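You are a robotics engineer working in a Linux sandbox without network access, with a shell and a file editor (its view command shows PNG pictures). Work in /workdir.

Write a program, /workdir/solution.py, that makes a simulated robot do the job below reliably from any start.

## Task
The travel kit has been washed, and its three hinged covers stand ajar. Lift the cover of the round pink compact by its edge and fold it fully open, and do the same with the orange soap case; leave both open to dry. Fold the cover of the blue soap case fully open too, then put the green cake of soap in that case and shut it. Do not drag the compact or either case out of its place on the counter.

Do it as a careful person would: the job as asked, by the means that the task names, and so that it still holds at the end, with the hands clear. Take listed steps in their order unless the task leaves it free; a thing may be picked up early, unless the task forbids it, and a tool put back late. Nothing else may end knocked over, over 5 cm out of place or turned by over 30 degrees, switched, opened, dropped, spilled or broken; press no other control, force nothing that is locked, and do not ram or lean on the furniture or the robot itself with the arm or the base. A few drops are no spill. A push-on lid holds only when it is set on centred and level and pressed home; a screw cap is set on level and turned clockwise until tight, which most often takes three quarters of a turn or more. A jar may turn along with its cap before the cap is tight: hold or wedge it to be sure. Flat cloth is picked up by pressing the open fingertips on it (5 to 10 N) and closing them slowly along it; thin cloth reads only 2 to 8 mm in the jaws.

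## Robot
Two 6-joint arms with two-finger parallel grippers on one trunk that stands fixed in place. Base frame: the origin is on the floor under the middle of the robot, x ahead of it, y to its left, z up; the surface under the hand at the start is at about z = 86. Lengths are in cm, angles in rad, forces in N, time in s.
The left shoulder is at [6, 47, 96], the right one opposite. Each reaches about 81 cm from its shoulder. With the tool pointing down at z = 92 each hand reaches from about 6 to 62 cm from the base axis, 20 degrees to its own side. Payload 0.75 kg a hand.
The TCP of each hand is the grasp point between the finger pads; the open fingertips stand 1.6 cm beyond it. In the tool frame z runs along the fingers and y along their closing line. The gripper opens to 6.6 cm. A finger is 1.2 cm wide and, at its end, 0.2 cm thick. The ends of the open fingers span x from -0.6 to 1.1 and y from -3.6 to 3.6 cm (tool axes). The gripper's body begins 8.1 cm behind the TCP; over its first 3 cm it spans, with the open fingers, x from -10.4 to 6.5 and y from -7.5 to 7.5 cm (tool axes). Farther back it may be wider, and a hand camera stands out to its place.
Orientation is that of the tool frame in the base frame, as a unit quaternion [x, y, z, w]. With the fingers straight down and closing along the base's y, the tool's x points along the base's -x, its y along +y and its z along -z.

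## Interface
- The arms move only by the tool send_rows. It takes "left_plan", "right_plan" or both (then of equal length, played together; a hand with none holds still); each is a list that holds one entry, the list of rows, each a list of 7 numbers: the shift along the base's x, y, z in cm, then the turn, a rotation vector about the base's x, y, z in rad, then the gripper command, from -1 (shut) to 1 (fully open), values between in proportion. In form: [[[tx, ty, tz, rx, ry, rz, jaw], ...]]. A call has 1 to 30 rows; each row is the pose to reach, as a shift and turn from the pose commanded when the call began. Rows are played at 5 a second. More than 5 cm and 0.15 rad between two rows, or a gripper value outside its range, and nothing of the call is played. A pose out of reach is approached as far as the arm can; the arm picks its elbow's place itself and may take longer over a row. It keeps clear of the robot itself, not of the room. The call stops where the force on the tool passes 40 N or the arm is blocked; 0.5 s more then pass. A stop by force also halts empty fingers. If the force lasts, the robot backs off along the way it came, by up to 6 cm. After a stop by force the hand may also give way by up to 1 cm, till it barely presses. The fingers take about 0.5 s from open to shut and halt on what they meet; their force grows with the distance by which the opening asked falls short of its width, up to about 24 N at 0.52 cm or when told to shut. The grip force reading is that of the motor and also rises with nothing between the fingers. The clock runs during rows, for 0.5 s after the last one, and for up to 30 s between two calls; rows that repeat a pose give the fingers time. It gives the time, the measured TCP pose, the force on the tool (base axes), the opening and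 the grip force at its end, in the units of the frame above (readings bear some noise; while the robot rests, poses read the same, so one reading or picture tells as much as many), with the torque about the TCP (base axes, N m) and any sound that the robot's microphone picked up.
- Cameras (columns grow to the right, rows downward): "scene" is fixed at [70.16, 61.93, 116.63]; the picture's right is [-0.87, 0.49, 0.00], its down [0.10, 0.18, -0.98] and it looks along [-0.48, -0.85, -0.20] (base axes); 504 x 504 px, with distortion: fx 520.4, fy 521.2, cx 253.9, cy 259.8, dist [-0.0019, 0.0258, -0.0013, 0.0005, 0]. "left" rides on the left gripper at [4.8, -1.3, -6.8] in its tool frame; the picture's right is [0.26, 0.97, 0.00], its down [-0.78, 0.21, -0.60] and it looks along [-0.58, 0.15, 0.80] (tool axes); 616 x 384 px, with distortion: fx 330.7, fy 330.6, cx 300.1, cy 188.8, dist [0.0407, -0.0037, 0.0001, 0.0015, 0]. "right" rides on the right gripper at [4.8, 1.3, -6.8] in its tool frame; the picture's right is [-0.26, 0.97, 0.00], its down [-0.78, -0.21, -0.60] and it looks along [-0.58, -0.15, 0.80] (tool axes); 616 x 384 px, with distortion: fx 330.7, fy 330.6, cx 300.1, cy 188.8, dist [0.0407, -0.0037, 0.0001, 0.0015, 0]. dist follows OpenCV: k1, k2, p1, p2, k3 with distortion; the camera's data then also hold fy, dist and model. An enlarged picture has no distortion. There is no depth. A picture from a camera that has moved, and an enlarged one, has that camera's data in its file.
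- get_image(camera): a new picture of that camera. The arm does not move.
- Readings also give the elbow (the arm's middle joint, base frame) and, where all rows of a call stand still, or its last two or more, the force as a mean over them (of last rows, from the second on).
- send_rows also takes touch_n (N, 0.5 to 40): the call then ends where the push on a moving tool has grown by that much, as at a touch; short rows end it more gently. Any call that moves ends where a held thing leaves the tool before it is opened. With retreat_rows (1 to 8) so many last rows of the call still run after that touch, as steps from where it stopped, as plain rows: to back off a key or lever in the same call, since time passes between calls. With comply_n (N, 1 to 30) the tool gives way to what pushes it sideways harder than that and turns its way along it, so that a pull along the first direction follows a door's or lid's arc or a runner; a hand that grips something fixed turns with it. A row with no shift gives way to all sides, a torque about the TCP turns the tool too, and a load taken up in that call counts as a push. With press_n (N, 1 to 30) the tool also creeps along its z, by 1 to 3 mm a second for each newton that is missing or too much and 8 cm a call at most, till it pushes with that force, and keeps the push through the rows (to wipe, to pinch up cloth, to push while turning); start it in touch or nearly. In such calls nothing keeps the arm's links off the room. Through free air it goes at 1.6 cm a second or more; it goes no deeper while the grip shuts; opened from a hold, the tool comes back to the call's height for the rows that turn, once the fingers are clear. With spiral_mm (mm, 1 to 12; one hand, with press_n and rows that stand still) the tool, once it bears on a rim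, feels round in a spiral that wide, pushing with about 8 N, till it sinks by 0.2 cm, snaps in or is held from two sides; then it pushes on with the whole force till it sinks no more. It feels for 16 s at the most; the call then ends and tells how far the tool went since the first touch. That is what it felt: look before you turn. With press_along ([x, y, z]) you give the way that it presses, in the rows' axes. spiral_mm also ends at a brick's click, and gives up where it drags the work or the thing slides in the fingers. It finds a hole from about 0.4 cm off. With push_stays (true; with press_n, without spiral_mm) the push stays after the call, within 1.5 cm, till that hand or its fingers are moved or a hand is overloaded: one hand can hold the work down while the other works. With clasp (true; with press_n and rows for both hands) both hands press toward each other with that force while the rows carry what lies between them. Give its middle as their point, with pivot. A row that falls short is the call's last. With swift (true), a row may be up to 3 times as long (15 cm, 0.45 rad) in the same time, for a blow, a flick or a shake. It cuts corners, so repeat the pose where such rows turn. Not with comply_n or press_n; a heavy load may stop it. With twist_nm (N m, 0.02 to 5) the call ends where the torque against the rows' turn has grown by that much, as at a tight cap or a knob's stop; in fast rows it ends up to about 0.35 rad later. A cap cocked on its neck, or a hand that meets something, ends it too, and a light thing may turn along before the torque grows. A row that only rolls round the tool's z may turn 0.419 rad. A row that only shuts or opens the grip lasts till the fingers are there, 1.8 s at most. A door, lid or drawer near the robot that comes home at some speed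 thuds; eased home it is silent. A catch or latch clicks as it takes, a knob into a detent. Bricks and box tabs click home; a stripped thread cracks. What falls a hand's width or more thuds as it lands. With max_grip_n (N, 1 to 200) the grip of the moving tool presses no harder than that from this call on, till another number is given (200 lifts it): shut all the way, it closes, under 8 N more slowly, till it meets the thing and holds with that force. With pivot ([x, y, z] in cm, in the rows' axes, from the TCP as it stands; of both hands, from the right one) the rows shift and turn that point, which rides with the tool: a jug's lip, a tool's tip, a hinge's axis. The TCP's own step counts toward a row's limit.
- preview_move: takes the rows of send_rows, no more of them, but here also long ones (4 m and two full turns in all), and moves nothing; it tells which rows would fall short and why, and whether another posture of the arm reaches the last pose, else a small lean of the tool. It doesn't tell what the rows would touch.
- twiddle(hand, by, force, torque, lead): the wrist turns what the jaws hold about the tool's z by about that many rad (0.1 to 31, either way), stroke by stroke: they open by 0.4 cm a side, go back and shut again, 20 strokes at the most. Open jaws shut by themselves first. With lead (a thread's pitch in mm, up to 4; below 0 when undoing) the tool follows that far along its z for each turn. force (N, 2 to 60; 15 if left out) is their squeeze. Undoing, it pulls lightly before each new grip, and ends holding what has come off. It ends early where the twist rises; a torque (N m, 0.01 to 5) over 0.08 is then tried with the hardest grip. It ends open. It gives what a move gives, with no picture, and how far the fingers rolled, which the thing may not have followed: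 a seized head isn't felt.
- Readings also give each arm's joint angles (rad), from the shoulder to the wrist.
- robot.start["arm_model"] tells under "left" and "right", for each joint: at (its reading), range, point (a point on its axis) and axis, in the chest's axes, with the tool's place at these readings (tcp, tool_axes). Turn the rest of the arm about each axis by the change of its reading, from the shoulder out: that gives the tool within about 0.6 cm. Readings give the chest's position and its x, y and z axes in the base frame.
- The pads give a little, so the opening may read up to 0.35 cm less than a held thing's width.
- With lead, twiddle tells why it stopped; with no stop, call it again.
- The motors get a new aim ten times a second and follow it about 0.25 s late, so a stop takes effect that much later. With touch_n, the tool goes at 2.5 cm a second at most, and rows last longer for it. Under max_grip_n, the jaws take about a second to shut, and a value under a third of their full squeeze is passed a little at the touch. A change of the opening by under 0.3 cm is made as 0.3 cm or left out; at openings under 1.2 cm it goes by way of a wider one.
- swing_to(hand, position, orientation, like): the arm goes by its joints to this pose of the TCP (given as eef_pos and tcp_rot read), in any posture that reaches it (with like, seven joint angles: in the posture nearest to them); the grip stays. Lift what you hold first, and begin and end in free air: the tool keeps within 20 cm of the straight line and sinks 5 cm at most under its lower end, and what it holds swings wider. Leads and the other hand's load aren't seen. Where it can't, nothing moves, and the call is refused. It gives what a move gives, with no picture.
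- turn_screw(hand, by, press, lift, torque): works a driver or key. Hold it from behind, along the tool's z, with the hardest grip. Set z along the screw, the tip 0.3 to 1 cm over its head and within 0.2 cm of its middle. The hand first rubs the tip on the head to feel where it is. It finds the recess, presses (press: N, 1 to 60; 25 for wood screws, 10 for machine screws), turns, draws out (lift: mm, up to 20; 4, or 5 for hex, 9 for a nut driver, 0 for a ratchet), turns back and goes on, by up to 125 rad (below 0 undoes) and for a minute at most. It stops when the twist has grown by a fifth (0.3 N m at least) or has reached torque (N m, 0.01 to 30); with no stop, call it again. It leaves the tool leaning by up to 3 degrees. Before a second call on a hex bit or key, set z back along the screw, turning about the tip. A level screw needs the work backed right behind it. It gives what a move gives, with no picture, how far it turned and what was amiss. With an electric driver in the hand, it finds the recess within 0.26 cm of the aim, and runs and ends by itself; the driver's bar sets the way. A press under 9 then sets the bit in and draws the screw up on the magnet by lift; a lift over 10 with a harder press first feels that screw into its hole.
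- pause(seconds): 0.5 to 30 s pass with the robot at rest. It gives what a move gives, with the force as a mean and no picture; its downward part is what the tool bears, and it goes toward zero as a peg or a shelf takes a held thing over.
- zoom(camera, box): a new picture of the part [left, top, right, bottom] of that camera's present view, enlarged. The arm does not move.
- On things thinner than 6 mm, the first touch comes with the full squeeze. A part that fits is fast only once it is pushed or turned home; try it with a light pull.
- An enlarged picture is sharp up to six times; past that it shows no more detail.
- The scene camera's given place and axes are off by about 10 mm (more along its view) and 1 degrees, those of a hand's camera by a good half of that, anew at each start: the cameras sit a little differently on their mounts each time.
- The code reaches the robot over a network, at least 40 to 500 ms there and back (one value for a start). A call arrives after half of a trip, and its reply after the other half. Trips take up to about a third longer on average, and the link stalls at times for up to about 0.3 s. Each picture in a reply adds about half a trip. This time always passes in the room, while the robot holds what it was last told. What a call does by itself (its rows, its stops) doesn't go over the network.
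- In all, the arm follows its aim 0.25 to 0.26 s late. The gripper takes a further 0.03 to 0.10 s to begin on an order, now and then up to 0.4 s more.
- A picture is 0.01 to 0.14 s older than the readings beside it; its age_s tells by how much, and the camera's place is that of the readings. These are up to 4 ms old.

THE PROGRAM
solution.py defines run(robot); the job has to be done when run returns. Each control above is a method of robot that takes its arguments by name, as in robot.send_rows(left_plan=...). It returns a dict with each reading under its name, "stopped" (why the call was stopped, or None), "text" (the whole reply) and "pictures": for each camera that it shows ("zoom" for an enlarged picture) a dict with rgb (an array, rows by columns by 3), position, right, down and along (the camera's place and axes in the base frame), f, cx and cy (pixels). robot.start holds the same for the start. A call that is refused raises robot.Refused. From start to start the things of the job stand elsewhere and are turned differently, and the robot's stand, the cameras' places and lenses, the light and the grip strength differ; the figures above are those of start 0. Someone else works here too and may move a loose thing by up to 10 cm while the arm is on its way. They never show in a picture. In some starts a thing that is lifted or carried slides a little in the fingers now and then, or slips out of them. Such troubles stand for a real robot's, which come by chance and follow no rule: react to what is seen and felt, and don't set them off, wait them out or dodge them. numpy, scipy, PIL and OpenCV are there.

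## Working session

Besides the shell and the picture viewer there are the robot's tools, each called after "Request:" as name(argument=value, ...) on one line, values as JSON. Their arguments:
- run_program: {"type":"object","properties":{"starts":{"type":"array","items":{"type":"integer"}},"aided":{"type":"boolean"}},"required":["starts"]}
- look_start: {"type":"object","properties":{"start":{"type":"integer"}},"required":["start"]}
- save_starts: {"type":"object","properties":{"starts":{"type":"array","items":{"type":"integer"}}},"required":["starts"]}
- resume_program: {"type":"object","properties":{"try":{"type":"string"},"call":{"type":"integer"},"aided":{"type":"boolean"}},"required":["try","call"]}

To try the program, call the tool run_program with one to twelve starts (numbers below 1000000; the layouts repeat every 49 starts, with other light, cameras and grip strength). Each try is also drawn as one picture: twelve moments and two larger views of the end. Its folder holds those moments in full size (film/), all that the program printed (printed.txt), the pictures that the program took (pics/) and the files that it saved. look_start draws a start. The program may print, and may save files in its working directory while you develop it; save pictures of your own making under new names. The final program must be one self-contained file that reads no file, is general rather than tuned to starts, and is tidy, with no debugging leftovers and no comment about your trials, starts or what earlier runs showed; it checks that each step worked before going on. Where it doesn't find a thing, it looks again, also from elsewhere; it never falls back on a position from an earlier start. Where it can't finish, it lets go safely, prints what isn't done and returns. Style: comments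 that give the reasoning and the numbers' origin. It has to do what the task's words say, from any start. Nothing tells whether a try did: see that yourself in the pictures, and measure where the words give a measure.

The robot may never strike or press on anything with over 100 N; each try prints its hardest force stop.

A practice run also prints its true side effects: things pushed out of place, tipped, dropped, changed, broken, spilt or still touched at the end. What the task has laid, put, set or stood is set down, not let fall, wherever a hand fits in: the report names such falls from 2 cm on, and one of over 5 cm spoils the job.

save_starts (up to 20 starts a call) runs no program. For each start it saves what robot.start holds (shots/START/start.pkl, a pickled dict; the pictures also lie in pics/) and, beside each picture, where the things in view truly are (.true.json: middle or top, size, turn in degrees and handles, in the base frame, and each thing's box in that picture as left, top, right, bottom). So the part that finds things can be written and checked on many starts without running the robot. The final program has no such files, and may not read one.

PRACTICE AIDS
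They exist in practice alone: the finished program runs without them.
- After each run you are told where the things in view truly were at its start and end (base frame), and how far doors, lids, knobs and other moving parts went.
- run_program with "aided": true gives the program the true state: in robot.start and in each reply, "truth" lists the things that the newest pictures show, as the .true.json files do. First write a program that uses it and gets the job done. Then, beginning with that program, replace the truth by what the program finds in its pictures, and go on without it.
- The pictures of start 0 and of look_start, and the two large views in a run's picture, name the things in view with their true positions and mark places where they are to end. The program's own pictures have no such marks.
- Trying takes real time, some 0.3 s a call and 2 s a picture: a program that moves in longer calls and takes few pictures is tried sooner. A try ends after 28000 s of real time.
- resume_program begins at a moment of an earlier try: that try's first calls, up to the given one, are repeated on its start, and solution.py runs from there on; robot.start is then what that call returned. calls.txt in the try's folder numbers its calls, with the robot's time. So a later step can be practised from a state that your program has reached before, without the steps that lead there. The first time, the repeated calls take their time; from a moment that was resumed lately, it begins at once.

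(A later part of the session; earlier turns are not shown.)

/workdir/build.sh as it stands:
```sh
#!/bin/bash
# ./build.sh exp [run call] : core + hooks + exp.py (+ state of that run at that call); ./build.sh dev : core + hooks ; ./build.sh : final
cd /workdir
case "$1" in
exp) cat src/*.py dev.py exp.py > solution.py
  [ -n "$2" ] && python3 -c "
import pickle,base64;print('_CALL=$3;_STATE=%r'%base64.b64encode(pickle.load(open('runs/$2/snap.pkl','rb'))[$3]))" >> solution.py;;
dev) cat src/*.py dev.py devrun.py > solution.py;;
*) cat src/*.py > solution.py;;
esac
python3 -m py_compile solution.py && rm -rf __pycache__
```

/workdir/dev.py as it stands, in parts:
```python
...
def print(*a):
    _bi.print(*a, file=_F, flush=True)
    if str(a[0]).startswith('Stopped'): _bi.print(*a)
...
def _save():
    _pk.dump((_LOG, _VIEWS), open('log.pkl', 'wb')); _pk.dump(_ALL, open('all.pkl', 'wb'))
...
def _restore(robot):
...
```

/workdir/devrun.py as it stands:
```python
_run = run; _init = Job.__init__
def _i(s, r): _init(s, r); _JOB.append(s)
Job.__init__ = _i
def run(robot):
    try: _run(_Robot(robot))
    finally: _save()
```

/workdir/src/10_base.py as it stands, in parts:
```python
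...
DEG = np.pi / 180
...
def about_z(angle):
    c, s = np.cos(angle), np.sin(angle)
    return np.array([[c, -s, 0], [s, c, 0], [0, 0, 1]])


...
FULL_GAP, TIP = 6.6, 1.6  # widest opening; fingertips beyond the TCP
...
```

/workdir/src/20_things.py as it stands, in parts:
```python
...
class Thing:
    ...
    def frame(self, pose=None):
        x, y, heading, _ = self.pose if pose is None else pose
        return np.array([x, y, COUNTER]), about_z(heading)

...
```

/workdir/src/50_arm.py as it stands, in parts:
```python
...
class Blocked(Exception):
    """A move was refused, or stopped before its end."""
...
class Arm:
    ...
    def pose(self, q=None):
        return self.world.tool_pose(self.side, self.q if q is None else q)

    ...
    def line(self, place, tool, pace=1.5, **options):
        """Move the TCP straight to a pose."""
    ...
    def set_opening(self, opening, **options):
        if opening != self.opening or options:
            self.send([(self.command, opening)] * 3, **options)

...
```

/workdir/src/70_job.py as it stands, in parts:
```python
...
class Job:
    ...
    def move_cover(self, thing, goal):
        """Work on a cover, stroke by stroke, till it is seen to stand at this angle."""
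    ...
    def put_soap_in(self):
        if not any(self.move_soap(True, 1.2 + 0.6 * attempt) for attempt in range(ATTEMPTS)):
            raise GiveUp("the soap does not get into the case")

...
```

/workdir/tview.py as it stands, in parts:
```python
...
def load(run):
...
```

View /workdir/runs/038_start184/film.png

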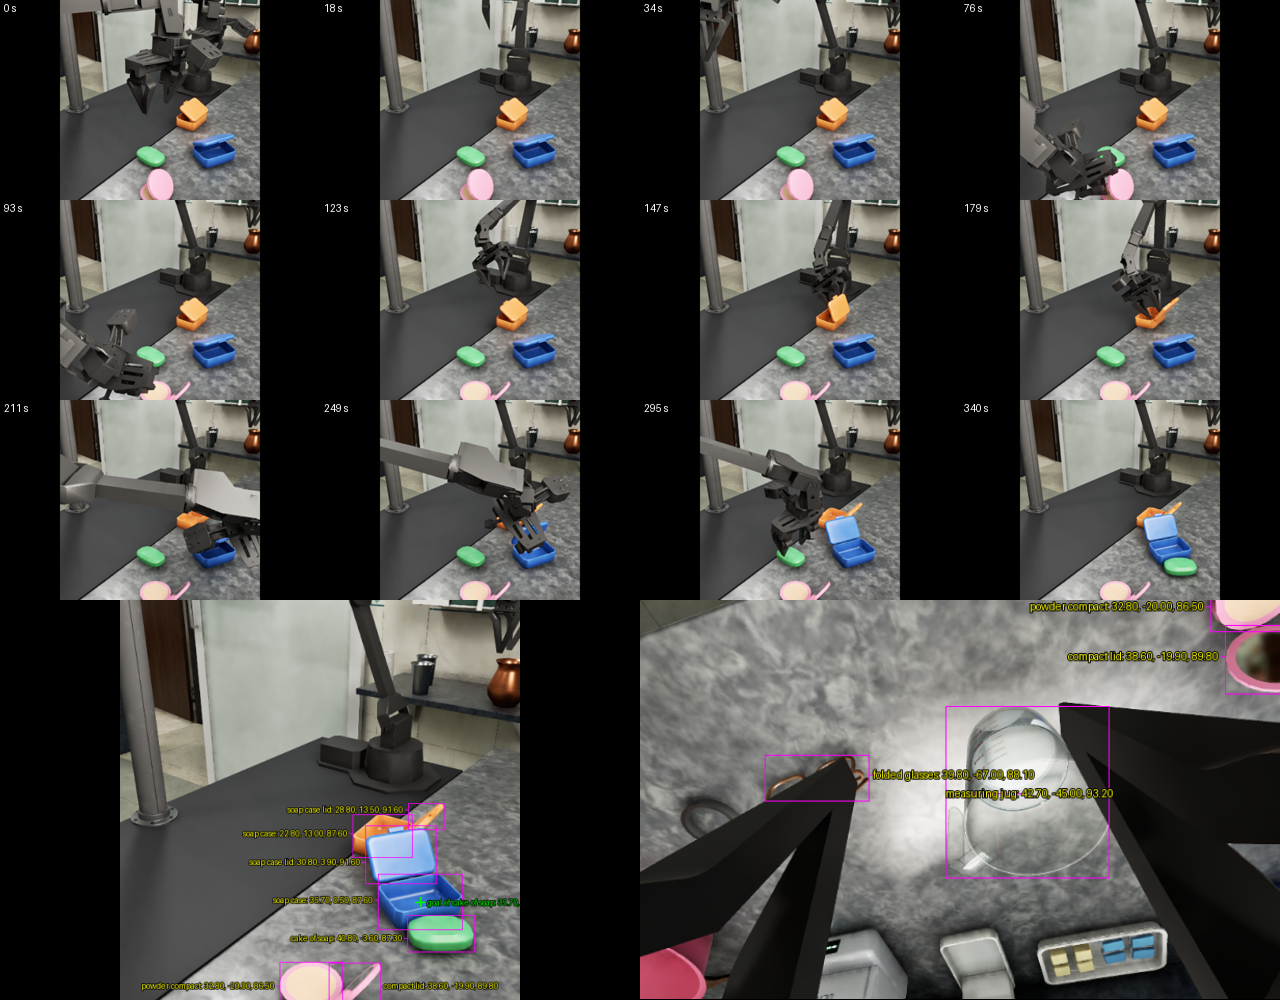

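```bash
cd /workdir && python3 -c "
import pickle;print(sorted(pickle.load(open('runs/038_start184/snap.pkl','rb'))))
print([ (n,c) for n,c,*_ in pickle.load(open('runs/038_start184/all.pkl','rb')) if 126<n<146])"; cat exp.py | head -30; sed -n '/plan blue case right \[ 5/,/plan soap/p' runs/038_start184/dev.log | tail -3 | cut -c1-160; grep -B3 -A6 "force on the tool" runs/038_start186/dev.log | cut -c1-170 | head -24
```

```text
[24, 41, 47, 65, 68, 85, 90, 107, 111, 128, 130, 133, 145]
[(127, 'send_rows'), (128, 'get_image'), (129, 'send_rows'), (130, 'get_image'), (131, 'send_rows'), (132, 'send_rows'), (133, 'get_image'), (134, 'send_rows'), (135, 'get_image'), (136, 'send_rows'), (137, 'send_rows'), (138, 'send_rows'), (139, 'send_rows'), (140, 'send_rows'), (141, 'send_rows'), (142, 'send_rows'), (143, 'swing_to'), (144, 'send_rows'), (145, 'get_image')]
def run(robot):
    try:
        J = _restore(robot); W = J.world
        old = opening_choices
        def only(th, goal):
            for c in old(th, goal):
                if th.pose[3] > 45 * DEG or WANT(c[2]): yield c
        globals()['opening_choices'] = only
        def locate(th): raise GiveUp('lost')
        J.locate = locate
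        J.move_cover(W.blue, Case.full_open)
    except GiveUp as e: print('Stopped', e)
    finally: _save()
WANT = lambda i: i[0] == 2 and i[3] == 82
#126 e[0 0 0] gap 0.0/0.0 F[ 2  3 -8] g24 37.1 0.1 87.6 60 0 130 |
 #128 view 22 blue case q 0.74 seen 0.89 est [ 36.69  -0.15  60.   130.14] chg [-0.01  0.01  0.09] true [37.1, 0.1, 87.6, 60.0, 0, 130.0]
plan soap right cost 0.10 direct
#52 e[-1  0  0] gap 0.0/0.0 F[-1 -1  7] g24 28.4 13 87.6 -90 0 29.8 |
#53 e[ 1 -2  7] gap 0.0/0.0 F[-3 -1 16] g24 28.4 13 87.6 -90 0 29.8 |
#54 e[ 1 -2  6] gap 0.0/0.0 F[-1 -2 -3] g24 28.4 13 87.6 -90 0 29.8 |
  #55 STOP stopped in row 2 (left hand): the force on the tool passed its limit at 40 N (the readings are from after the stop); the commanded pose is now the measured one
blocked stopped in row 2 (left hand): the force on the tool passed its limit at 40 N (the readings are from after the stop); the commanded pose is now the measured one
#55 e[0 0 0] gap 0.3/0.0 F[-1  1 -2] g0 28.4 13 87.6 -90 0 36 |
#57 e[-3  2 -3] gap 0.0/0.0 F[  3   0 -10] g24 28.4 13 87.6 -90 0 36 |
#59 e[ 0 -2  1] gap 0.0/0.0 F[ 0 -3 -9] g24 28.4 13 87.6 -90 0 36 |
 #61 view 13 orange case q 0.92 seen 1.00 est [ 28.41  13.16 -90.08  36.2 ] chg [-0.01  0.01 -0.05] true [28.4, 13.0, 87.6, -90.0, 0, 36.0]
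plan orange case left [ 0.    1.    1.    0.    1.87  0.06 15.7   4.27]
#62 e[ 0 -2  3] gap 6.6/6.6 F[ 2 -9 -2] g0 28.4 13 87.6 -90 0 36 |
```

```bash
cd /workdir && cat > exp.py <<'E'
def run(robot):
    try:
        J = _restore(robot); W = J.world
        old = Job.soap_in_hand
        def drop(s, arm, grip):
            Job.soap_in_hand = old
            place, tool = arm.pose(arm.aim); h = W.blue.frame()[1]
            arm.line(place + h @ [DROP[0], DROP[1], 0], about_z(DROP[2] * DEG) @ tool)
            arm.set_opening(FULL_GAP); robot.pause(seconds=1); _N[0] += 1
            raise Blocked('dropped')
        if DROP: Job.soap_in_hand = drop
        J.put_soap_in()
        print('DONE')
        if SHUT: J.move_cover(W.blue, 0)
    except GiveUp as e: print('Stopped', e)
    finally: _save()
SHUT = False
DROP = (-2.0, 0, 10)
E
./build.sh exp 038_start184 128
```

```text
(no output)
```

Request:
resume_program(try="038_start184", call=128, aided=true)

```text
start 184: the program ran to its end; ended at 324 s after 23 calls; force stops 0; side effects: none; picture: runs/039_start184/film.png
truly, at the start (base frame, cm): compact lid middle [34.4, -20.0, 90.0], turned to 50.0 degrees (shut 0.0, open 125.0); soap case lid middle [36.6, 0.4, 91.5], turned to 29.8 degrees (shut 0.0, open 130.0); soap case lid middle [23.6, 13.0, 91.5], turned to 29.8 degrees (shut 0.0, open 130.0); cake of soap middle [24.2, -10.8, 87.3], turned -6.0 degrees; soap case middle [37.2, 0.1, 87.6], turned 62.0 degrees; powder compact middle [32.9, -20.0, 86.5], turned -90.0 degrees; soap case middle [22.9, 13.0, 87.6], turned -90.0 degrees; dosing cup middle [52.8, -29.0, 89.0], turned 0.0 degrees; measuring jug middle [42.7, -45.0, 93.2], turned -60.0 degrees; press stud middle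 [51.6, 21.5, 86.7], turned -96.0 degrees; press stud middle [51.5, 24.2, 86.7], turned -100.0 degrees; press stud middle [54.1, 21.6, 86.7], turned -91.0 degrees; press stud middle [51.8, 26.8, 86.7], turned -88.0 degrees; stud tray middle [53.9, 23.0, 86.7], turned -90.0 degrees; press stud middle [54.1, 24.4, 86.7], turned -100.0 degrees; press stud middle [54.2, 26.9, 86.7], turned -99.0 degrees
truly, at the end (base frame, cm): compact lid middle [38.6, -19.9, 89.8], turned to 125.0 degrees (shut 0.0, open 125.0); soap case lid middle [31.2, 4.1, 91.6], turned to 129.0 degrees (shut 0.0, open 130.0); soap case lid middle [29.1, 13.1, 91.6], turned to 130.0 degrees (shut 0.0, open 130.0); cake of soap middle [41.5, -2.8, 87.3], turned -142.0 degrees; soap case middle [36.0, 0.6, 87.6], turned 53.0 degrees; powder compact middle [32.8, -20.0, 86.5], turned -90.0 degrees; soap case middle [23.1, 12.8, 87.6], turned -87.0 degrees; thimble middle [48.9, 50.0, 87.1], turned 0.0 degrees; dosing cup middle [52.8, -29.0, 89.0], turned 0.0 degrees; leather tab middle [51.9, 60.0, 86.2], turned -86.0 degrees; press stud middle [51.8, 26.8, 86.7], turned -88.0 degrees; press stud middle [51.6, 21.5, 86.7], turned -96.0 degrees; bobbin middle [58.9, 38.0, 86.6], turned 0.0 degrees; press stud middle [51.5, 24.2, 86.7], turned -100.0 degrees; press stud middle [54.2, 26.9, 86.7], turned -99.0 degrees; press stud middle [54.1, 21.6, 86.7], turned -91.0 degrees
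truly, parts that move: compact lid turns from 0 (shut) to 125 (open) degrees: 50 at the start, 49.9 to 125 on the way, 125 at the end; soap case lid turns from 0 (shut) to 130 (open) degrees: 29.8 at the start, 29.8 to 29.8 on the way, 29.8 at the end; soap case lid turns from 0 (shut) to 130 (open) degrees: 29.8 at the start, 29.8 to 29.8 on the way, 29.8 at the end; soap case lid turns from 0 (shut) to 130 (open) degrees: 29.8 at the start, 29.8 to 29.8 on the way, 29.8 at the end; soap case lid turns from 0 (shut) to 130 (open) degrees: 50 at the start, 50 to 66.1 on the way, 66.1 at the end; soap case lid turns from 0 (shut) to 130 (open) degrees: 61.9 at the start, 61.9 to 66.1 on the way, 66.1 at the end; soap case lid turns from 0 (shut) to 130 (open) degrees: 66.1 at the start, 66.1 to 66.1 on the way, 66.1 at the end; soap case lid turns from 0 (shut) to 130 (open) degrees: 130 at the start, 130 to 130 on the way, 130 at the end
Stopped no hand can take the soap to the blue case
```

```bash
cd /workdir && grep -B2 "plan soap" runs/038_start191/dev.log | cut -c1-120; grep -B1 "plan soap" runs/038_start188/dev.log | cut -c1-120;  N=$(grep -B1 "plan soap" runs/038_start191/dev.log | head -1 | sed 's/ *#\([0-9]*\).*/\1/'); echo $N; ./build.sh exp 038_start191 $N
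```

```text
#123 e[2 0 1] gap 0.0/0.0 F[ 19 -13   0] g17 46.2 0.7 87.6 -139 0 130 |
 #125 view 22 blue case q 0.88 seen 0.89 est [ 46.11   1.35 221.25 129.76] chg [-0.   -0.01  0.05] true [46.2, 0.7, 87.6
plan soap right cost 0.30 direct
 #129 view 25 blue case q 0.80 seen 0.89 est [ 46.53  -3.8   33.25 129.68] chg [-0.01 -0.    0.08] true [46.7, -3.7, 87.
plan soap right cost 0.17 direct
125
```

Request:
resume_program(try="038_start191", call=125, aided=true)

```text
start 191: the program ran to its end; ended at 308 s after 21 calls; force stops 0; side effects: none; picture: runs/040_start191/film.png
truly, at the start (base frame, cm): compact lid middle [37.3, -20.0, 90.0], turned to 50.0 degrees (shut 0.0, open 125.0); soap case lid middle [46.9, 0.3, 91.5], turned to 29.8 degrees (shut 0.0, open 130.0); soap case lid middle [26.5, 13.0, 91.5], turned to 29.8 degrees (shut 0.0, open 130.0); cake of soap middle [26.8, -5.3, 87.3], turned -16.0 degrees; soap case middle [46.4, 0.8, 87.6], turned -138.0 degrees; soap case middle [25.8, 13.0, 87.6], turned -90.0 degrees; powder compact middle [35.8, -20.0, 86.5], turned -90.0 degrees; measuring jug middle [45.7, -45.0, 93.2], turned -60.0 degrees; dosing cup middle [55.7, -29.0, 89.0], turned 0.0 degrees; press stud middle [51.6, 21.5, 86.7], turned -96.0 degrees; press stud middle [51.5, 24.2, 86.7], turned -100.0 degrees; press stud middle [54.1, 21.6, 86.7], turned -91.0 degrees; stud tray middle [53.9, 23.0, 86.7], turned -90.0 degrees; press stud middle [51.8, 26.8, 86.7], turned -88.0 degrees; press stud middle [54.1, 24.4, 86.7], turned -100.0 degrees; press stud middle [54.2, 26.9, 86.7], turned -99.0 degrees
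truly, at the end (base frame, cm): compact lid middle [41.6, -19.9, 89.8], turned to 125.0 degrees (shut 0.0, open 125.0); soap case lid middle [50.3, -3.6, 91.6], turned to 130.0 degrees (shut 0.0, open 130.0); soap case lid middle [31.9, 13.0, 91.6], turned to 130.0 degrees (shut 0.0, open 130.0); cake of soap middle [46.8, 1.9, 87.7], turned 38.0 degrees; soap case middle [46.5, 1.1, 87.6], turned -141.0 degrees; powder compact middle [35.8, -19.9, 86.5], turned -90.0 degrees; soap case middle [25.9, 13.0, 87.6], turned -90.0 degrees; press stud middle [51.6, 21.5, 86.7], turned -96.0 degrees; press stud middle [54.1, 21.6, 86.7], turned -91.0 degrees; dosing cup middle [55.7, -29.0, 89.0], turned 0.0 degrees; stud tray middle [53.9, 23.0, 86.7], turned -90.0 degrees; thread spool middle [50.9, 44.0, 88.6], turned 0.0 degrees; press ram middle [75.4, 14.0, 101.1], slid to 0.0 (shut 0.0, open 3.8); leather tab middle [51.9, 60.0, 86.2], turned -86.0 degrees; measuring jug middle [45.7, -45.0, 93.2], turned -60.0 degrees; leather tab middle [58.9, 61.0, 86.2], turned -86.0 degrees
truly, parts that move: compact lid turns from 0 (shut) to 125 (open) degrees: 50 at the start, 49.9 to 125 on the way, 125 at the end; soap case lid turns from 0 (shut) to 130 (open) degrees: 29.8 at the start, 29.8 to 29.8 on the way, 29.8 at the end; soap case lid turns from 0 (shut) to 130 (open) degrees: 29.8 at the start, 29.8 to 29.8 on the way, 29.8 at the end; peg jaw turns from 0 (shut) to 22 (open) degrees: -0 at the start, -0 to -0 on the way, -0 at the end; soap case lid turns from 0 (shut) to 130 (open) degrees: 29.8 at the start, 29.8 to 29.8 on the way, 29.8 at the end; soap case lid turns from 0 (shut) to 130 (open) degrees: 29.8 at the start, 29.8 to 29.8 on the way, 29.8 at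 the end; soap case lid turns from 0 (shut) to 130 (open) degrees: 47.2 at the start, 47.2 to 130 on the way, 130 at the end; soap case lid turns from 0 (shut) to 130 (open) degrees: 58.2 at the start, 58.2 to 58.2 on the way, 58.2 at the end
```

```bash
cd /workdir && sed -i 's/^DROP = .*/DROP = (-3.0, 1.0, 30)/' exp.py && ./build.sh exp 038_start191 125
```

```text
(no output)
```

Request:
resume_program(try="038_start191", call=125, aided=true)

```text
start 191: the program ran to its end; ended at 630 s after 208 calls; force stops 0; side effects: soap case was pushed out of place; picture: runs/041_start191/film.png
truly, at the start (base frame, cm): compact lid middle [37.3, -20.0, 90.0], turned to 50.0 degrees (shut 0.0, open 125.0); soap case lid middle [46.9, 0.3, 91.5], turned to 29.8 degrees (shut 0.0, open 130.0); soap case lid middle [26.5, 13.0, 91.5], turned to 29.8 degrees (shut 0.0, open 130.0); cake of soap middle [26.8, -5.3, 87.3], turned -16.0 degrees; soap case middle [46.4, 0.8, 87.6], turned -138.0 degrees; soap case middle [25.8, 13.0, 87.6], turned -90.0 degrees; powder compact middle [35.8, -20.0, 86.5], turned -90.0 degrees; measuring jug middle [45.7, -45.0, 93.2], turned -60.0 degrees; dosing cup middle [55.7, -29.0, 89.0], turned 0.0 degrees; press stud middle [51.6, 21.5, 86.7], turned -96.0 degrees; press stud middle [51.5, 24.2, 86.7], turned -100.0 degrees; press stud middle [54.1, 21.6, 86.7], turned -91.0 degrees; stud tray middle [53.9, 23.0, 86.7], turned -90.0 degrees; press stud middle [51.8, 26.8, 86.7], turned -88.0 degrees; press stud middle [54.1, 24.4, 86.7], turned -100.0 degrees; press stud middle [54.2, 26.9, 86.7], turned -99.0 degrees
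truly, at the end (base frame, cm): compact lid middle [41.6, -19.9, 89.8], turned to 125.0 degrees (shut 0.0, open 125.0); soap case lid middle [66.9, -29.0, 91.6], turned to 130.0 degrees (shut 0.0, open 130.0); soap case lid middle [31.9, 13.0, 91.6], turned to 130.0 degrees (shut 0.0, open 130.0); cake of soap middle [61.0, -18.5, 87.3], turned 36.0 degrees; soap case middle [63.5, -24.0, 87.6], turned -145.0 degrees; powder compact middle [35.8, -19.9, 86.5], turned -90.0 degrees; dosing cup middle [55.7, -29.0, 89.0], turned 0.0 degrees; measuring jug middle [45.7, -45.0, 93.2], turned -60.0 degrees; soap case middle [25.9, 13.0, 87.6], turned -90.0 degrees; peg jaw middle [80.2, -11.7, 86.9], turned to -0.0 degrees (shut 0.0, open 22.0); clothes peg middle [81.1, -11.9, 86.9], turned -92.0 degrees; peg jaw middle [80.2, -3.3, 86.9], turned to -0.0 degrees (shut 0.0, open 22.0); press stud middle [51.6, 21.5, 86.7], turned -96.0 degrees; clothes peg middle [81.2, -3.4, 86.9], turned -88.0 degrees; peg jaw middle [83.0, -11.5, 86.9], turned to -0.0 degrees (shut 0.0, open 22.0); peg tray middle [82.9, -9.0, 88.0], turned -90.0 degrees
truly, parts that move: compact lid turns from 0 (shut) to 125 (open) degrees: 50 at the start, 50 to 125 on the way, 125 at the end; soap case lid turns from 0 (shut) to 130 (open) degrees: 29.8 at the start, 29.8 to 29.8 on the way, 29.8 at the end; soap case lid turns from 0 (shut) to 130 (open) degrees: 29.8 at the start, 29.8 to 29.8 on the way, 29.8 at the end; soap case lid turns from 0 (shut) to 130 (open) degrees: 130 at the start, 130 to 130 on the way, 130 at the end; soap case lid turns from 0 (shut) to 130 (open) degrees: 130 at the start, 130 to 130 on the way, 130 at the end; peg jaw turns from 0 (shut) to 22 (open) degrees: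 -0 at the start, -0 to -0 on the way, -0 at the end; peg jaw turns from 0 (shut) to 22 (open) degrees: -0 at the start, -0 to -0 on the way, -0 at the end; press ram slides from 0 (shut) to 38 (open) mm: 0 at the start, 0 to 0 on the way, 0 at the end
Stopped no hand can take the soap to the blue case
```

```bash
cd /workdir && tail -12 runs/041_start191/dev.log | cut -c1-150; sed -i 's/^DROP = .*/DROP = (-0.5, 3.7, 15)/' exp.py && ./build.sh exp 038_start191 125
```

```text
 #320 view 106 blue case q 0.70 seen 0.72 est [ 63.46 -23.46 214.44 130.23] chg [ 0.04 -0.01  0.01] true [63.5, -24.0, 87.6, -145.0, 0, 130.0]
 #322 view 107 blue case q 0.65 seen 0.72 est [ 63.45 -23.48 214.67 130.85] chg [-0.02 -0.03  0.03] true [63.5, -24.0, 87.6, -145.0, 0, 130.0]
 #325 view 108 blue case q 0.70 seen 0.82 est [ 63.43 -23.47 214.63 130.66] chg [-0.03  0.02 -0.01] true [63.5, -24.0, 87.6, -145.0, 0, 130.0]
#326 e[ 1 -1  1] gap 6.6/6.6 F[17 13  3] g0 61 -18.5 87.3 36 0 0 | 63.5 -24 87.6 -145 0 130 |
soap in case False
#327 e[-1  1  0] gap 6.6/6.6 F[ 1  0 -8] g0 61 -18.5 87.3 36 0 0 | 63.5 -24 87.6 -145 0 130 |
#329 e[3 0 2] gap 6.6/6.6 F[-6 -1  0] g0 61 -18.5 87.3 36 0 0 | 63.5 -24 87.6 -145 0 130 |
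#332 e[1 1 1] gap 6.6/6.6 F[-17 -17 -10] g0 61 -18.5 87.3 36 0 0 | 63.5 -24 87.6 -145 0 130 |
 #328 view 109 soap q 0.75 seen 1.00 est [ 60.92 -17.89  36.03   0.  ] chg [ 0.03  0.05 -0.02] true [61.0, -18.5, 87.3, 36.0, 0, 0]
 #330 view 110 soap q 0.83 seen 1.00 est [ 60.91 -17.91  35.54   0.  ] chg [-0.01 -0.03 -0.05] true [61.0, -18.5, 87.3, 36.0, 0, 0]
 #333 view 111 soap q 0.76 seen 1.00 est [ 60.88 -17.91  35.87   0.  ] chg [-0.05 -0.01 -0.07] true [61.0, -18.5, 87.3, 36.0, 0, 0]
Stopped no hand can take the soap to the blue case
```

Request:
resume_program(try="038_start191", call=125, aided=true)

```text
start 191: the program ran to its end; ended at 307 s after 21 calls; force stops 0; side effects: none; picture: runs/042_start191/film.png
truly, at the start (base frame, cm): compact lid middle [37.3, -20.0, 90.0], turned to 50.0 degrees (shut 0.0, open 125.0); soap case lid middle [46.9, 0.3, 91.5], turned to 29.8 degrees (shut 0.0, open 130.0); soap case lid middle [26.5, 13.0, 91.5], turned to 29.8 degrees (shut 0.0, open 130.0); cake of soap middle [26.8, -5.3, 87.3], turned -16.0 degrees; soap case middle [46.4, 0.8, 87.6], turned -138.0 degrees; soap case middle [25.8, 13.0, 87.6], turned -90.0 degrees; powder compact middle [35.8, -20.0, 86.5], turned -90.0 degrees; measuring jug middle [45.7, -45.0, 93.2], turned -60.0 degrees; dosing cup middle [55.7, -29.0, 89.0], turned 0.0 degrees; press stud middle [51.6, 21.5, 86.7], turned -96.0 degrees; press stud middle [51.5, 24.2, 86.7], turned -100.0 degrees; press stud middle [54.1, 21.6, 86.7], turned -91.0 degrees; stud tray middle [53.9, 23.0, 86.7], turned -90.0 degrees; press stud middle [51.8, 26.8, 86.7], turned -88.0 degrees; press stud middle [54.1, 24.4, 86.7], turned -100.0 degrees; press stud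 middle [54.2, 26.9, 86.7], turned -99.0 degrees
truly, at the end (base frame, cm): compact lid middle [41.6, -19.9, 89.8], turned to 125.0 degrees (shut 0.0, open 125.0); soap case lid middle [50.3, -4.0, 91.6], turned to 128.7 degrees (shut 0.0, open 130.0); soap case lid middle [31.9, 13.0, 91.6], turned to 130.0 degrees (shut 0.0, open 130.0); cake of soap middle [45.9, -0.2, 87.7], turned 57.0 degrees; soap case middle [46.2, 0.4, 87.6], turned -137.0 degrees; powder compact middle [35.8, -19.9, 86.5], turned -90.0 degrees; soap case middle [25.9, 13.0, 87.6], turned -90.0 degrees; press stud middle [51.6, 21.5, 86.7], turned -96.0 degrees; press stud middle [54.1, 21.6, 86.7], turned -91.0 degrees; dosing cup middle [55.7, -29.0, 89.0], turned 0.0 degrees; stud tray middle [53.9, 23.0, 86.7], turned -90.0 degrees; thread spool middle [50.9, 44.0, 88.6], turned 0.0 degrees; press ram middle [75.4, 14.0, 101.1], slid to 0.0 (shut 0.0, open 3.8); leather tab middle [51.9, 60.0, 86.2], turned -86.0 degrees; measuring jug middle [45.7, -45.0, 93.2], turned -60.0 degrees; leather tab middle [58.9, 61.0, 86.2], turned -86.0 degrees
truly, parts that move: compact lid turns from 0 (shut) to 125 (open) degrees: 50 at the start, 50 to 125 on the way, 125 at the end; soap case lid turns from 0 (shut) to 130 (open) degrees: 29.8 at the start, 29.8 to 29.8 on the way, 29.8 at the end; soap case lid turns from 0 (shut) to 130 (open) degrees: 29.8 at the start, 29.8 to 29.8 on the way, 29.8 at the end; soap case lid turns from 0 (shut) to 130 (open) degrees: 130 at the start, 130 to 130 on the way, 130 at the end; soap case lid turns from 0 (shut) to 130 (open) degrees: 130 at the start, 130 to 130 on the way, 130 at the end; peg jaw turns from 0 (shut) to 22 (open) degrees: -0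 at the start, -0 to -0 on the way, -0 at the end; peg jaw turns from 0 (shut) to 22 (open) degrees: -0 at the start, -0 to -0 on the way, -0 at the end; press ram slides from 0 (shut) to 38 (open) mm: 0 at the start, 0 to 0 on the way, 0 at the end
```

```bash
cd /workdir && tail -12 runs/042_start191/dev.log | cut -c1-150
```

```text
 #134 entry 52 soap q 0.83 seen 0.76 est [ 26.67  -4.74 -15.07   0.  ] chg [-0.01  0.07 -0.04] true [26.8, -5.3, 87.3, -16.0, 0, 0]
#135 e[-1  0  2] gap 6.5/6.6 F[-1  4  5] g0 26.8 -5.3 87.3 -16 0 0 | 46.2 0.7 87.6 -139 0 130 |
#136 e[ 0 -1 -1] gap 6.5/6.6 F[0 6 4] g0 26.8 -5.3 87.3 -16 0 0 | 46.2 0.7 87.6 -139 0 130 |
#138 e[ 0  2 -1] gap 5.1/0.0 F[ -1  -3 -10] g14 26.8 -5.1 91.8 -16 0 0 | 46.2 0.7 87.6 -139 0 130 |
#139 e[ 0  0 -3] gap 5.1/0.0 F[-14 -19  -4] g14 46.1 0.7 91.7 41 0 0 | 46.2 0.7 87.6 -139 0 130 |
#140 e[-2 -1 -3] gap 5.1/0.0 F[-20 -22  -5] g13 48.3 3.6 91.6 56 0 0 | 46.2 0.7 87.6 -139 0 130 |
blocked dropped
#144 e[-1 -1  1] gap 6.6/6.6 F[15 20  0] g0 45.9 -0.2 87.7 57 0 0 | 46.2 0.4 87.6 -137 0 128.7 |
#145 e[ 0 -2 -3] gap 6.6/6.6 F[ 2  2 -6] g0 45.9 -0.2 87.7 57 0 0 | 46.2 0.4 87.6 -137 0 128.7 |
 #146 view 53 blue case q 0.92 seen 0.89 est [ 46.1    0.85 223.22 128.59] chg [-0.   -0.01  0.07] true [46.2, 0.4, 87.6, -137.0, 0, 128.7]
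soap in case True
DONE
```

```bash
cd /workdir && sed -n '/dropped/,$p' runs/041_start191/dev.log | grep -v "entry" | awk '{l=$0; if ($0 ~ /^#/) {sub(/.* g[0-9]+ /,"",l); if (l==last) next; last=l} print}' | cut -c1-150 | head -48
```

```text
blocked dropped
#144 e[ 0 -2  3] gap 6.6/6.6 F[15 20  1] g0 43.4 4.1 87.3 39 0 0 | 47.2 -0.5 87.6 -138 0 130 |
 #146 view 53 blue case q 0.91 seen 0.87 est [ 47.06  -0.01 221.69 129.87] chg [ 0.02 -0.04  0.08] true [47.2, -0.5, 87.6, -138.0, 0, 130.0]
soap in case False
 #148 view 54 soap q 0.80 seen 1.00 est [43.25  4.65 37.38  0.  ] chg [ 0.03 -0.01 -0.01] true [43.4, 4.1, 87.3, 39.0, 0, 0]
 #150 view 55 soap q 0.63 seen 1.00 est [43.22  4.61 36.87  0.  ] chg [-0.03 -0.07 -0.08] true [43.4, 4.1, 87.3, 39.0, 0, 0]
 #152 view 56 soap q 0.64 seen 1.00 est [43.19  4.65 37.86  0.  ] chg [-0.11  0.08 -0.07] true [43.4, 4.1, 87.3, 39.0, 0, 0]
plan soap right cost 1.59 direct
 #154 view 57 blue case q 0.89 seen 0.90 est [ 47.06  -0.02 221.66 129.86] chg [-0.01 -0.01  0.08] true [47.2, -0.5, 87.6, -138.0, 0, 130.0]
 #156 view 58 soap q 0.80 seen 1.00 est [43.19  4.66 38.68  0.  ] chg [-0.    0.02 -0.06] true [43.4, 4.1, 87.3, 39.0, 0, 0]
#164 e[-1 -1 -3] gap 5.4/0.0 F[ -1  -2 -11] g14 43 4.2 91.4 40 0 0 | 46.8 -0.5 91.8 -141 2 130 |
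#165 e[-1  0 -3] gap 5.4/0.0 F[16 23 -2] g14 46.9 -0.4 91.4 42 0 0 | 50.9 -4.9 91.8 -139 2 130 |
 #166 in hand 60 q 0.69 seen 0.86 [-0.04  0.16 -0.26] [0.56 1.12 1.11]
#167 e[ 1  0 -1] gap 5.4/0.0 F[3 4 5] g14 47.2 -0.4 89.9 42 0 0 | 51.1 -4.9 90.4 -138 2 130 |
#168 e[ 1 -1 -1] gap 5.4/0.0 F[2 4 5] g14 47.2 -0.5 88.9 42 0 0 | 51.1 -5 89.4 -139 2 130 |
#171 e[ 2 -1  3] gap 5.2/5.2 F[-2 -2 -9] g0 47 -0.3 87.3 43 0 0 | 51 -4.8 87.6 -139 0 130 |
 #178 view 62 blue case q 0.81 seen 0.71 est [ 50.86  -4.24 221.41 129.19] chg [0.02 0.12 0.01] true [51.0, -4.8, 87.6, -139.0, 0, 130.0]
 #180 view 63 blue case q 0.85 seen 0.76 est [ 50.84  -4.29 221.59 129.63] chg [-0.02 -0.1   0.06] true [51.0, -4.8, 87.6, -139.0, 0, 130.0]
 #182 view 64 blue case q 0.58 seen 0.77 est [ 50.85  -4.26 221.56 129.64] chg [0.01 0.09 0.02] true [51.0, -4.8, 87.6, -139.0, 0, 130.0]
soap in case False
 #185 view 65 soap q 0.81 seen 1.00 est [46.77  0.2  45.36  0.  ] chg [-0.12 -0.12 -0.01] true [47.0, -0.3, 87.3, 43.0, 0, 0]
 #187 view 66 soap q 0.68 seen 1.00 est [46.77  0.2  43.81  0.  ] chg [ 0.    0.01 -0.03] true [47.0, -0.3, 87.3, 43.0, 0, 0]
 #189 view 67 soap q 0.79 seen 1.00 est [46.79  0.23 44.07  0.  ] chg [ 0.04  0.05 -0.04] true [47.0, -0.3, 87.3, 43.0, 0, 0]
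plan soap right cost 1.51 direct
 #191 view 68 blue case q 0.87 seen 0.91 est [ 50.83  -4.27 221.48 129.69] chg [-0.04 -0.08  0.09] true [51.0, -4.8, 87.6, -139.0, 0, 130.0]
 #193 view 69 soap q 0.78 seen 1.00 est [46.79  0.25 44.04  0.  ] chg [ 0.01  0.03 -0.06] true [47.0, -0.3, 87.3, 43.0, 0, 0]
#199 e[-1 -1 -6] gap 5.4/0.0 F[ -1  -2 -10] g14 46.8 -0.1 91.1 43 1 0 | 50.7 -4.6 91.5 -138 2 130 |
#200 e[-1  2 -2] gap 5.4/0.0 F[18 19 -2] g14 50.9 -4.4 91.5 41 0 0 | 54.7 -9.1 92 -140 2 130 |
 #201 in hand 71 q 0.76 seen 0.86 [-0.31  0.08 -0.08] [1.1  0.48 3.18]
#202 e[-1  1 -2] gap 5.4/0.0 F[4 4 4] g14 50.7 -4.7 89.9 41 0 0 | 54.4 -9.4 90.3 -140 2 130 |
#203 e[ 0  1 -1] gap 5.4/0.0 F[2 4 4] g13 50.8 -4.7 88.9 41 0 0 | 54.5 -9.4 89.3 -140 2 130 |
#206 e[ 0  1 -2] gap 5.2/5.2 F[ -2  -2 -10] g0 50.6 -4.6 87.3 43 0 0 | 54.4 -9.3 87.6 -139 0 130 |
 #213 view 73 blue case q 0.84 seen 0.72 est [ 54.32  -8.77 221.59 129.59] chg [0.09 0.1  0.01] true [54.4, -9.3, 87.6, -139.0, 0, 130.0]
 #215 view 74 blue case q 0.80 seen 0.77 est [ 54.26  -8.81 221.77 130.3 ] chg [-0.08 -0.08  0.04] true [54.4, -9.3, 87.6, -139.0, 0, 130.0]
 #217 view 75 blue case q 0.67 seen 0.78 est [ 54.27  -8.8  221.64 130.08] chg [0.03 0.02 0.03] true [54.4, -9.3, 87.6, -139.0, 0, 130.0]
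soap in case False
 #220 view 76 soap q 0.77 seen 1.00 est [ 50.41  -4.   223.4    0.  ] chg [-0.01  0.01 -0.02] true [50.6, -4.6, 87.3, 43.0, 0, 0]
 #222 view 77 soap q 0.72 seen 1.00 est [ 50.44  -4.   222.5    0.  ] chg [ 0.05 -0.01 -0.05] true [50.6, -4.6, 87.3, 43.0, 0, 0]
 #224 view 78 soap q 0.69 seen 1.00 est [ 50.41  -4.01 222.92   0.  ] chg [-0.06 -0.01 -0.05] true [50.6, -4.6, 87.3, 43.0, 0, 0]
plan soap right cost 1.63 direct
 #226 view 79 blue case q 0.84 seen 0.89 est [ 54.25  -8.81 221.51 130.06] chg [-0.04 -0.04  0.08] true [54.4, -9.3, 87.6, -139.0, 0, 130.0]
 #228 view 80 soap q 0.79 seen 1.00 est [ 50.41  -4.01 223.18   0.  ] chg [ 0.02 -0.   -0.06] true [50.6, -4.6, 87.3, 43.0, 0, 0]
#234 e[ 0  0 -3] gap 5.4/0.0 F[ -2   0 -11] g15 50.3 -4.6 91.3 43 0 0 | 54.1 -9.2 91.7 -138 2 130 |
#235 e[0 0 0] gap 5.4/0.0 F[19 16 -3] g16 54.1 -9.4 91.6 42 0 0 | 57.7 -14.1 92 -139 2 130 |
 #236 in hand 82 q 0.69 seen 0.73 [ 0.18  0.12 -0.19] [0.33 0.99 2.31]
#237 e[ 0 -1 -2] gap 5.4/0.0 F[4 2 5] g15 54.2 -9.3 89.8 42 0 0 | 57.8 -14 90.2 -139 2 130 |
#238 e[ 0 -1 -2] gap 5.4/0.0 F[3 3 5] g14 54.1 -9.2 88.7 42 0 0 | 57.8 -13.9 89.1 -139 2 130 |
#241 e[-4 -1 -1] gap 5.2/5.2 F[-1 -2 -9] g0 53.9 -9 87.3 44 0 0 | 57.6 -13.7 87.6 -140 0 130 |
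```

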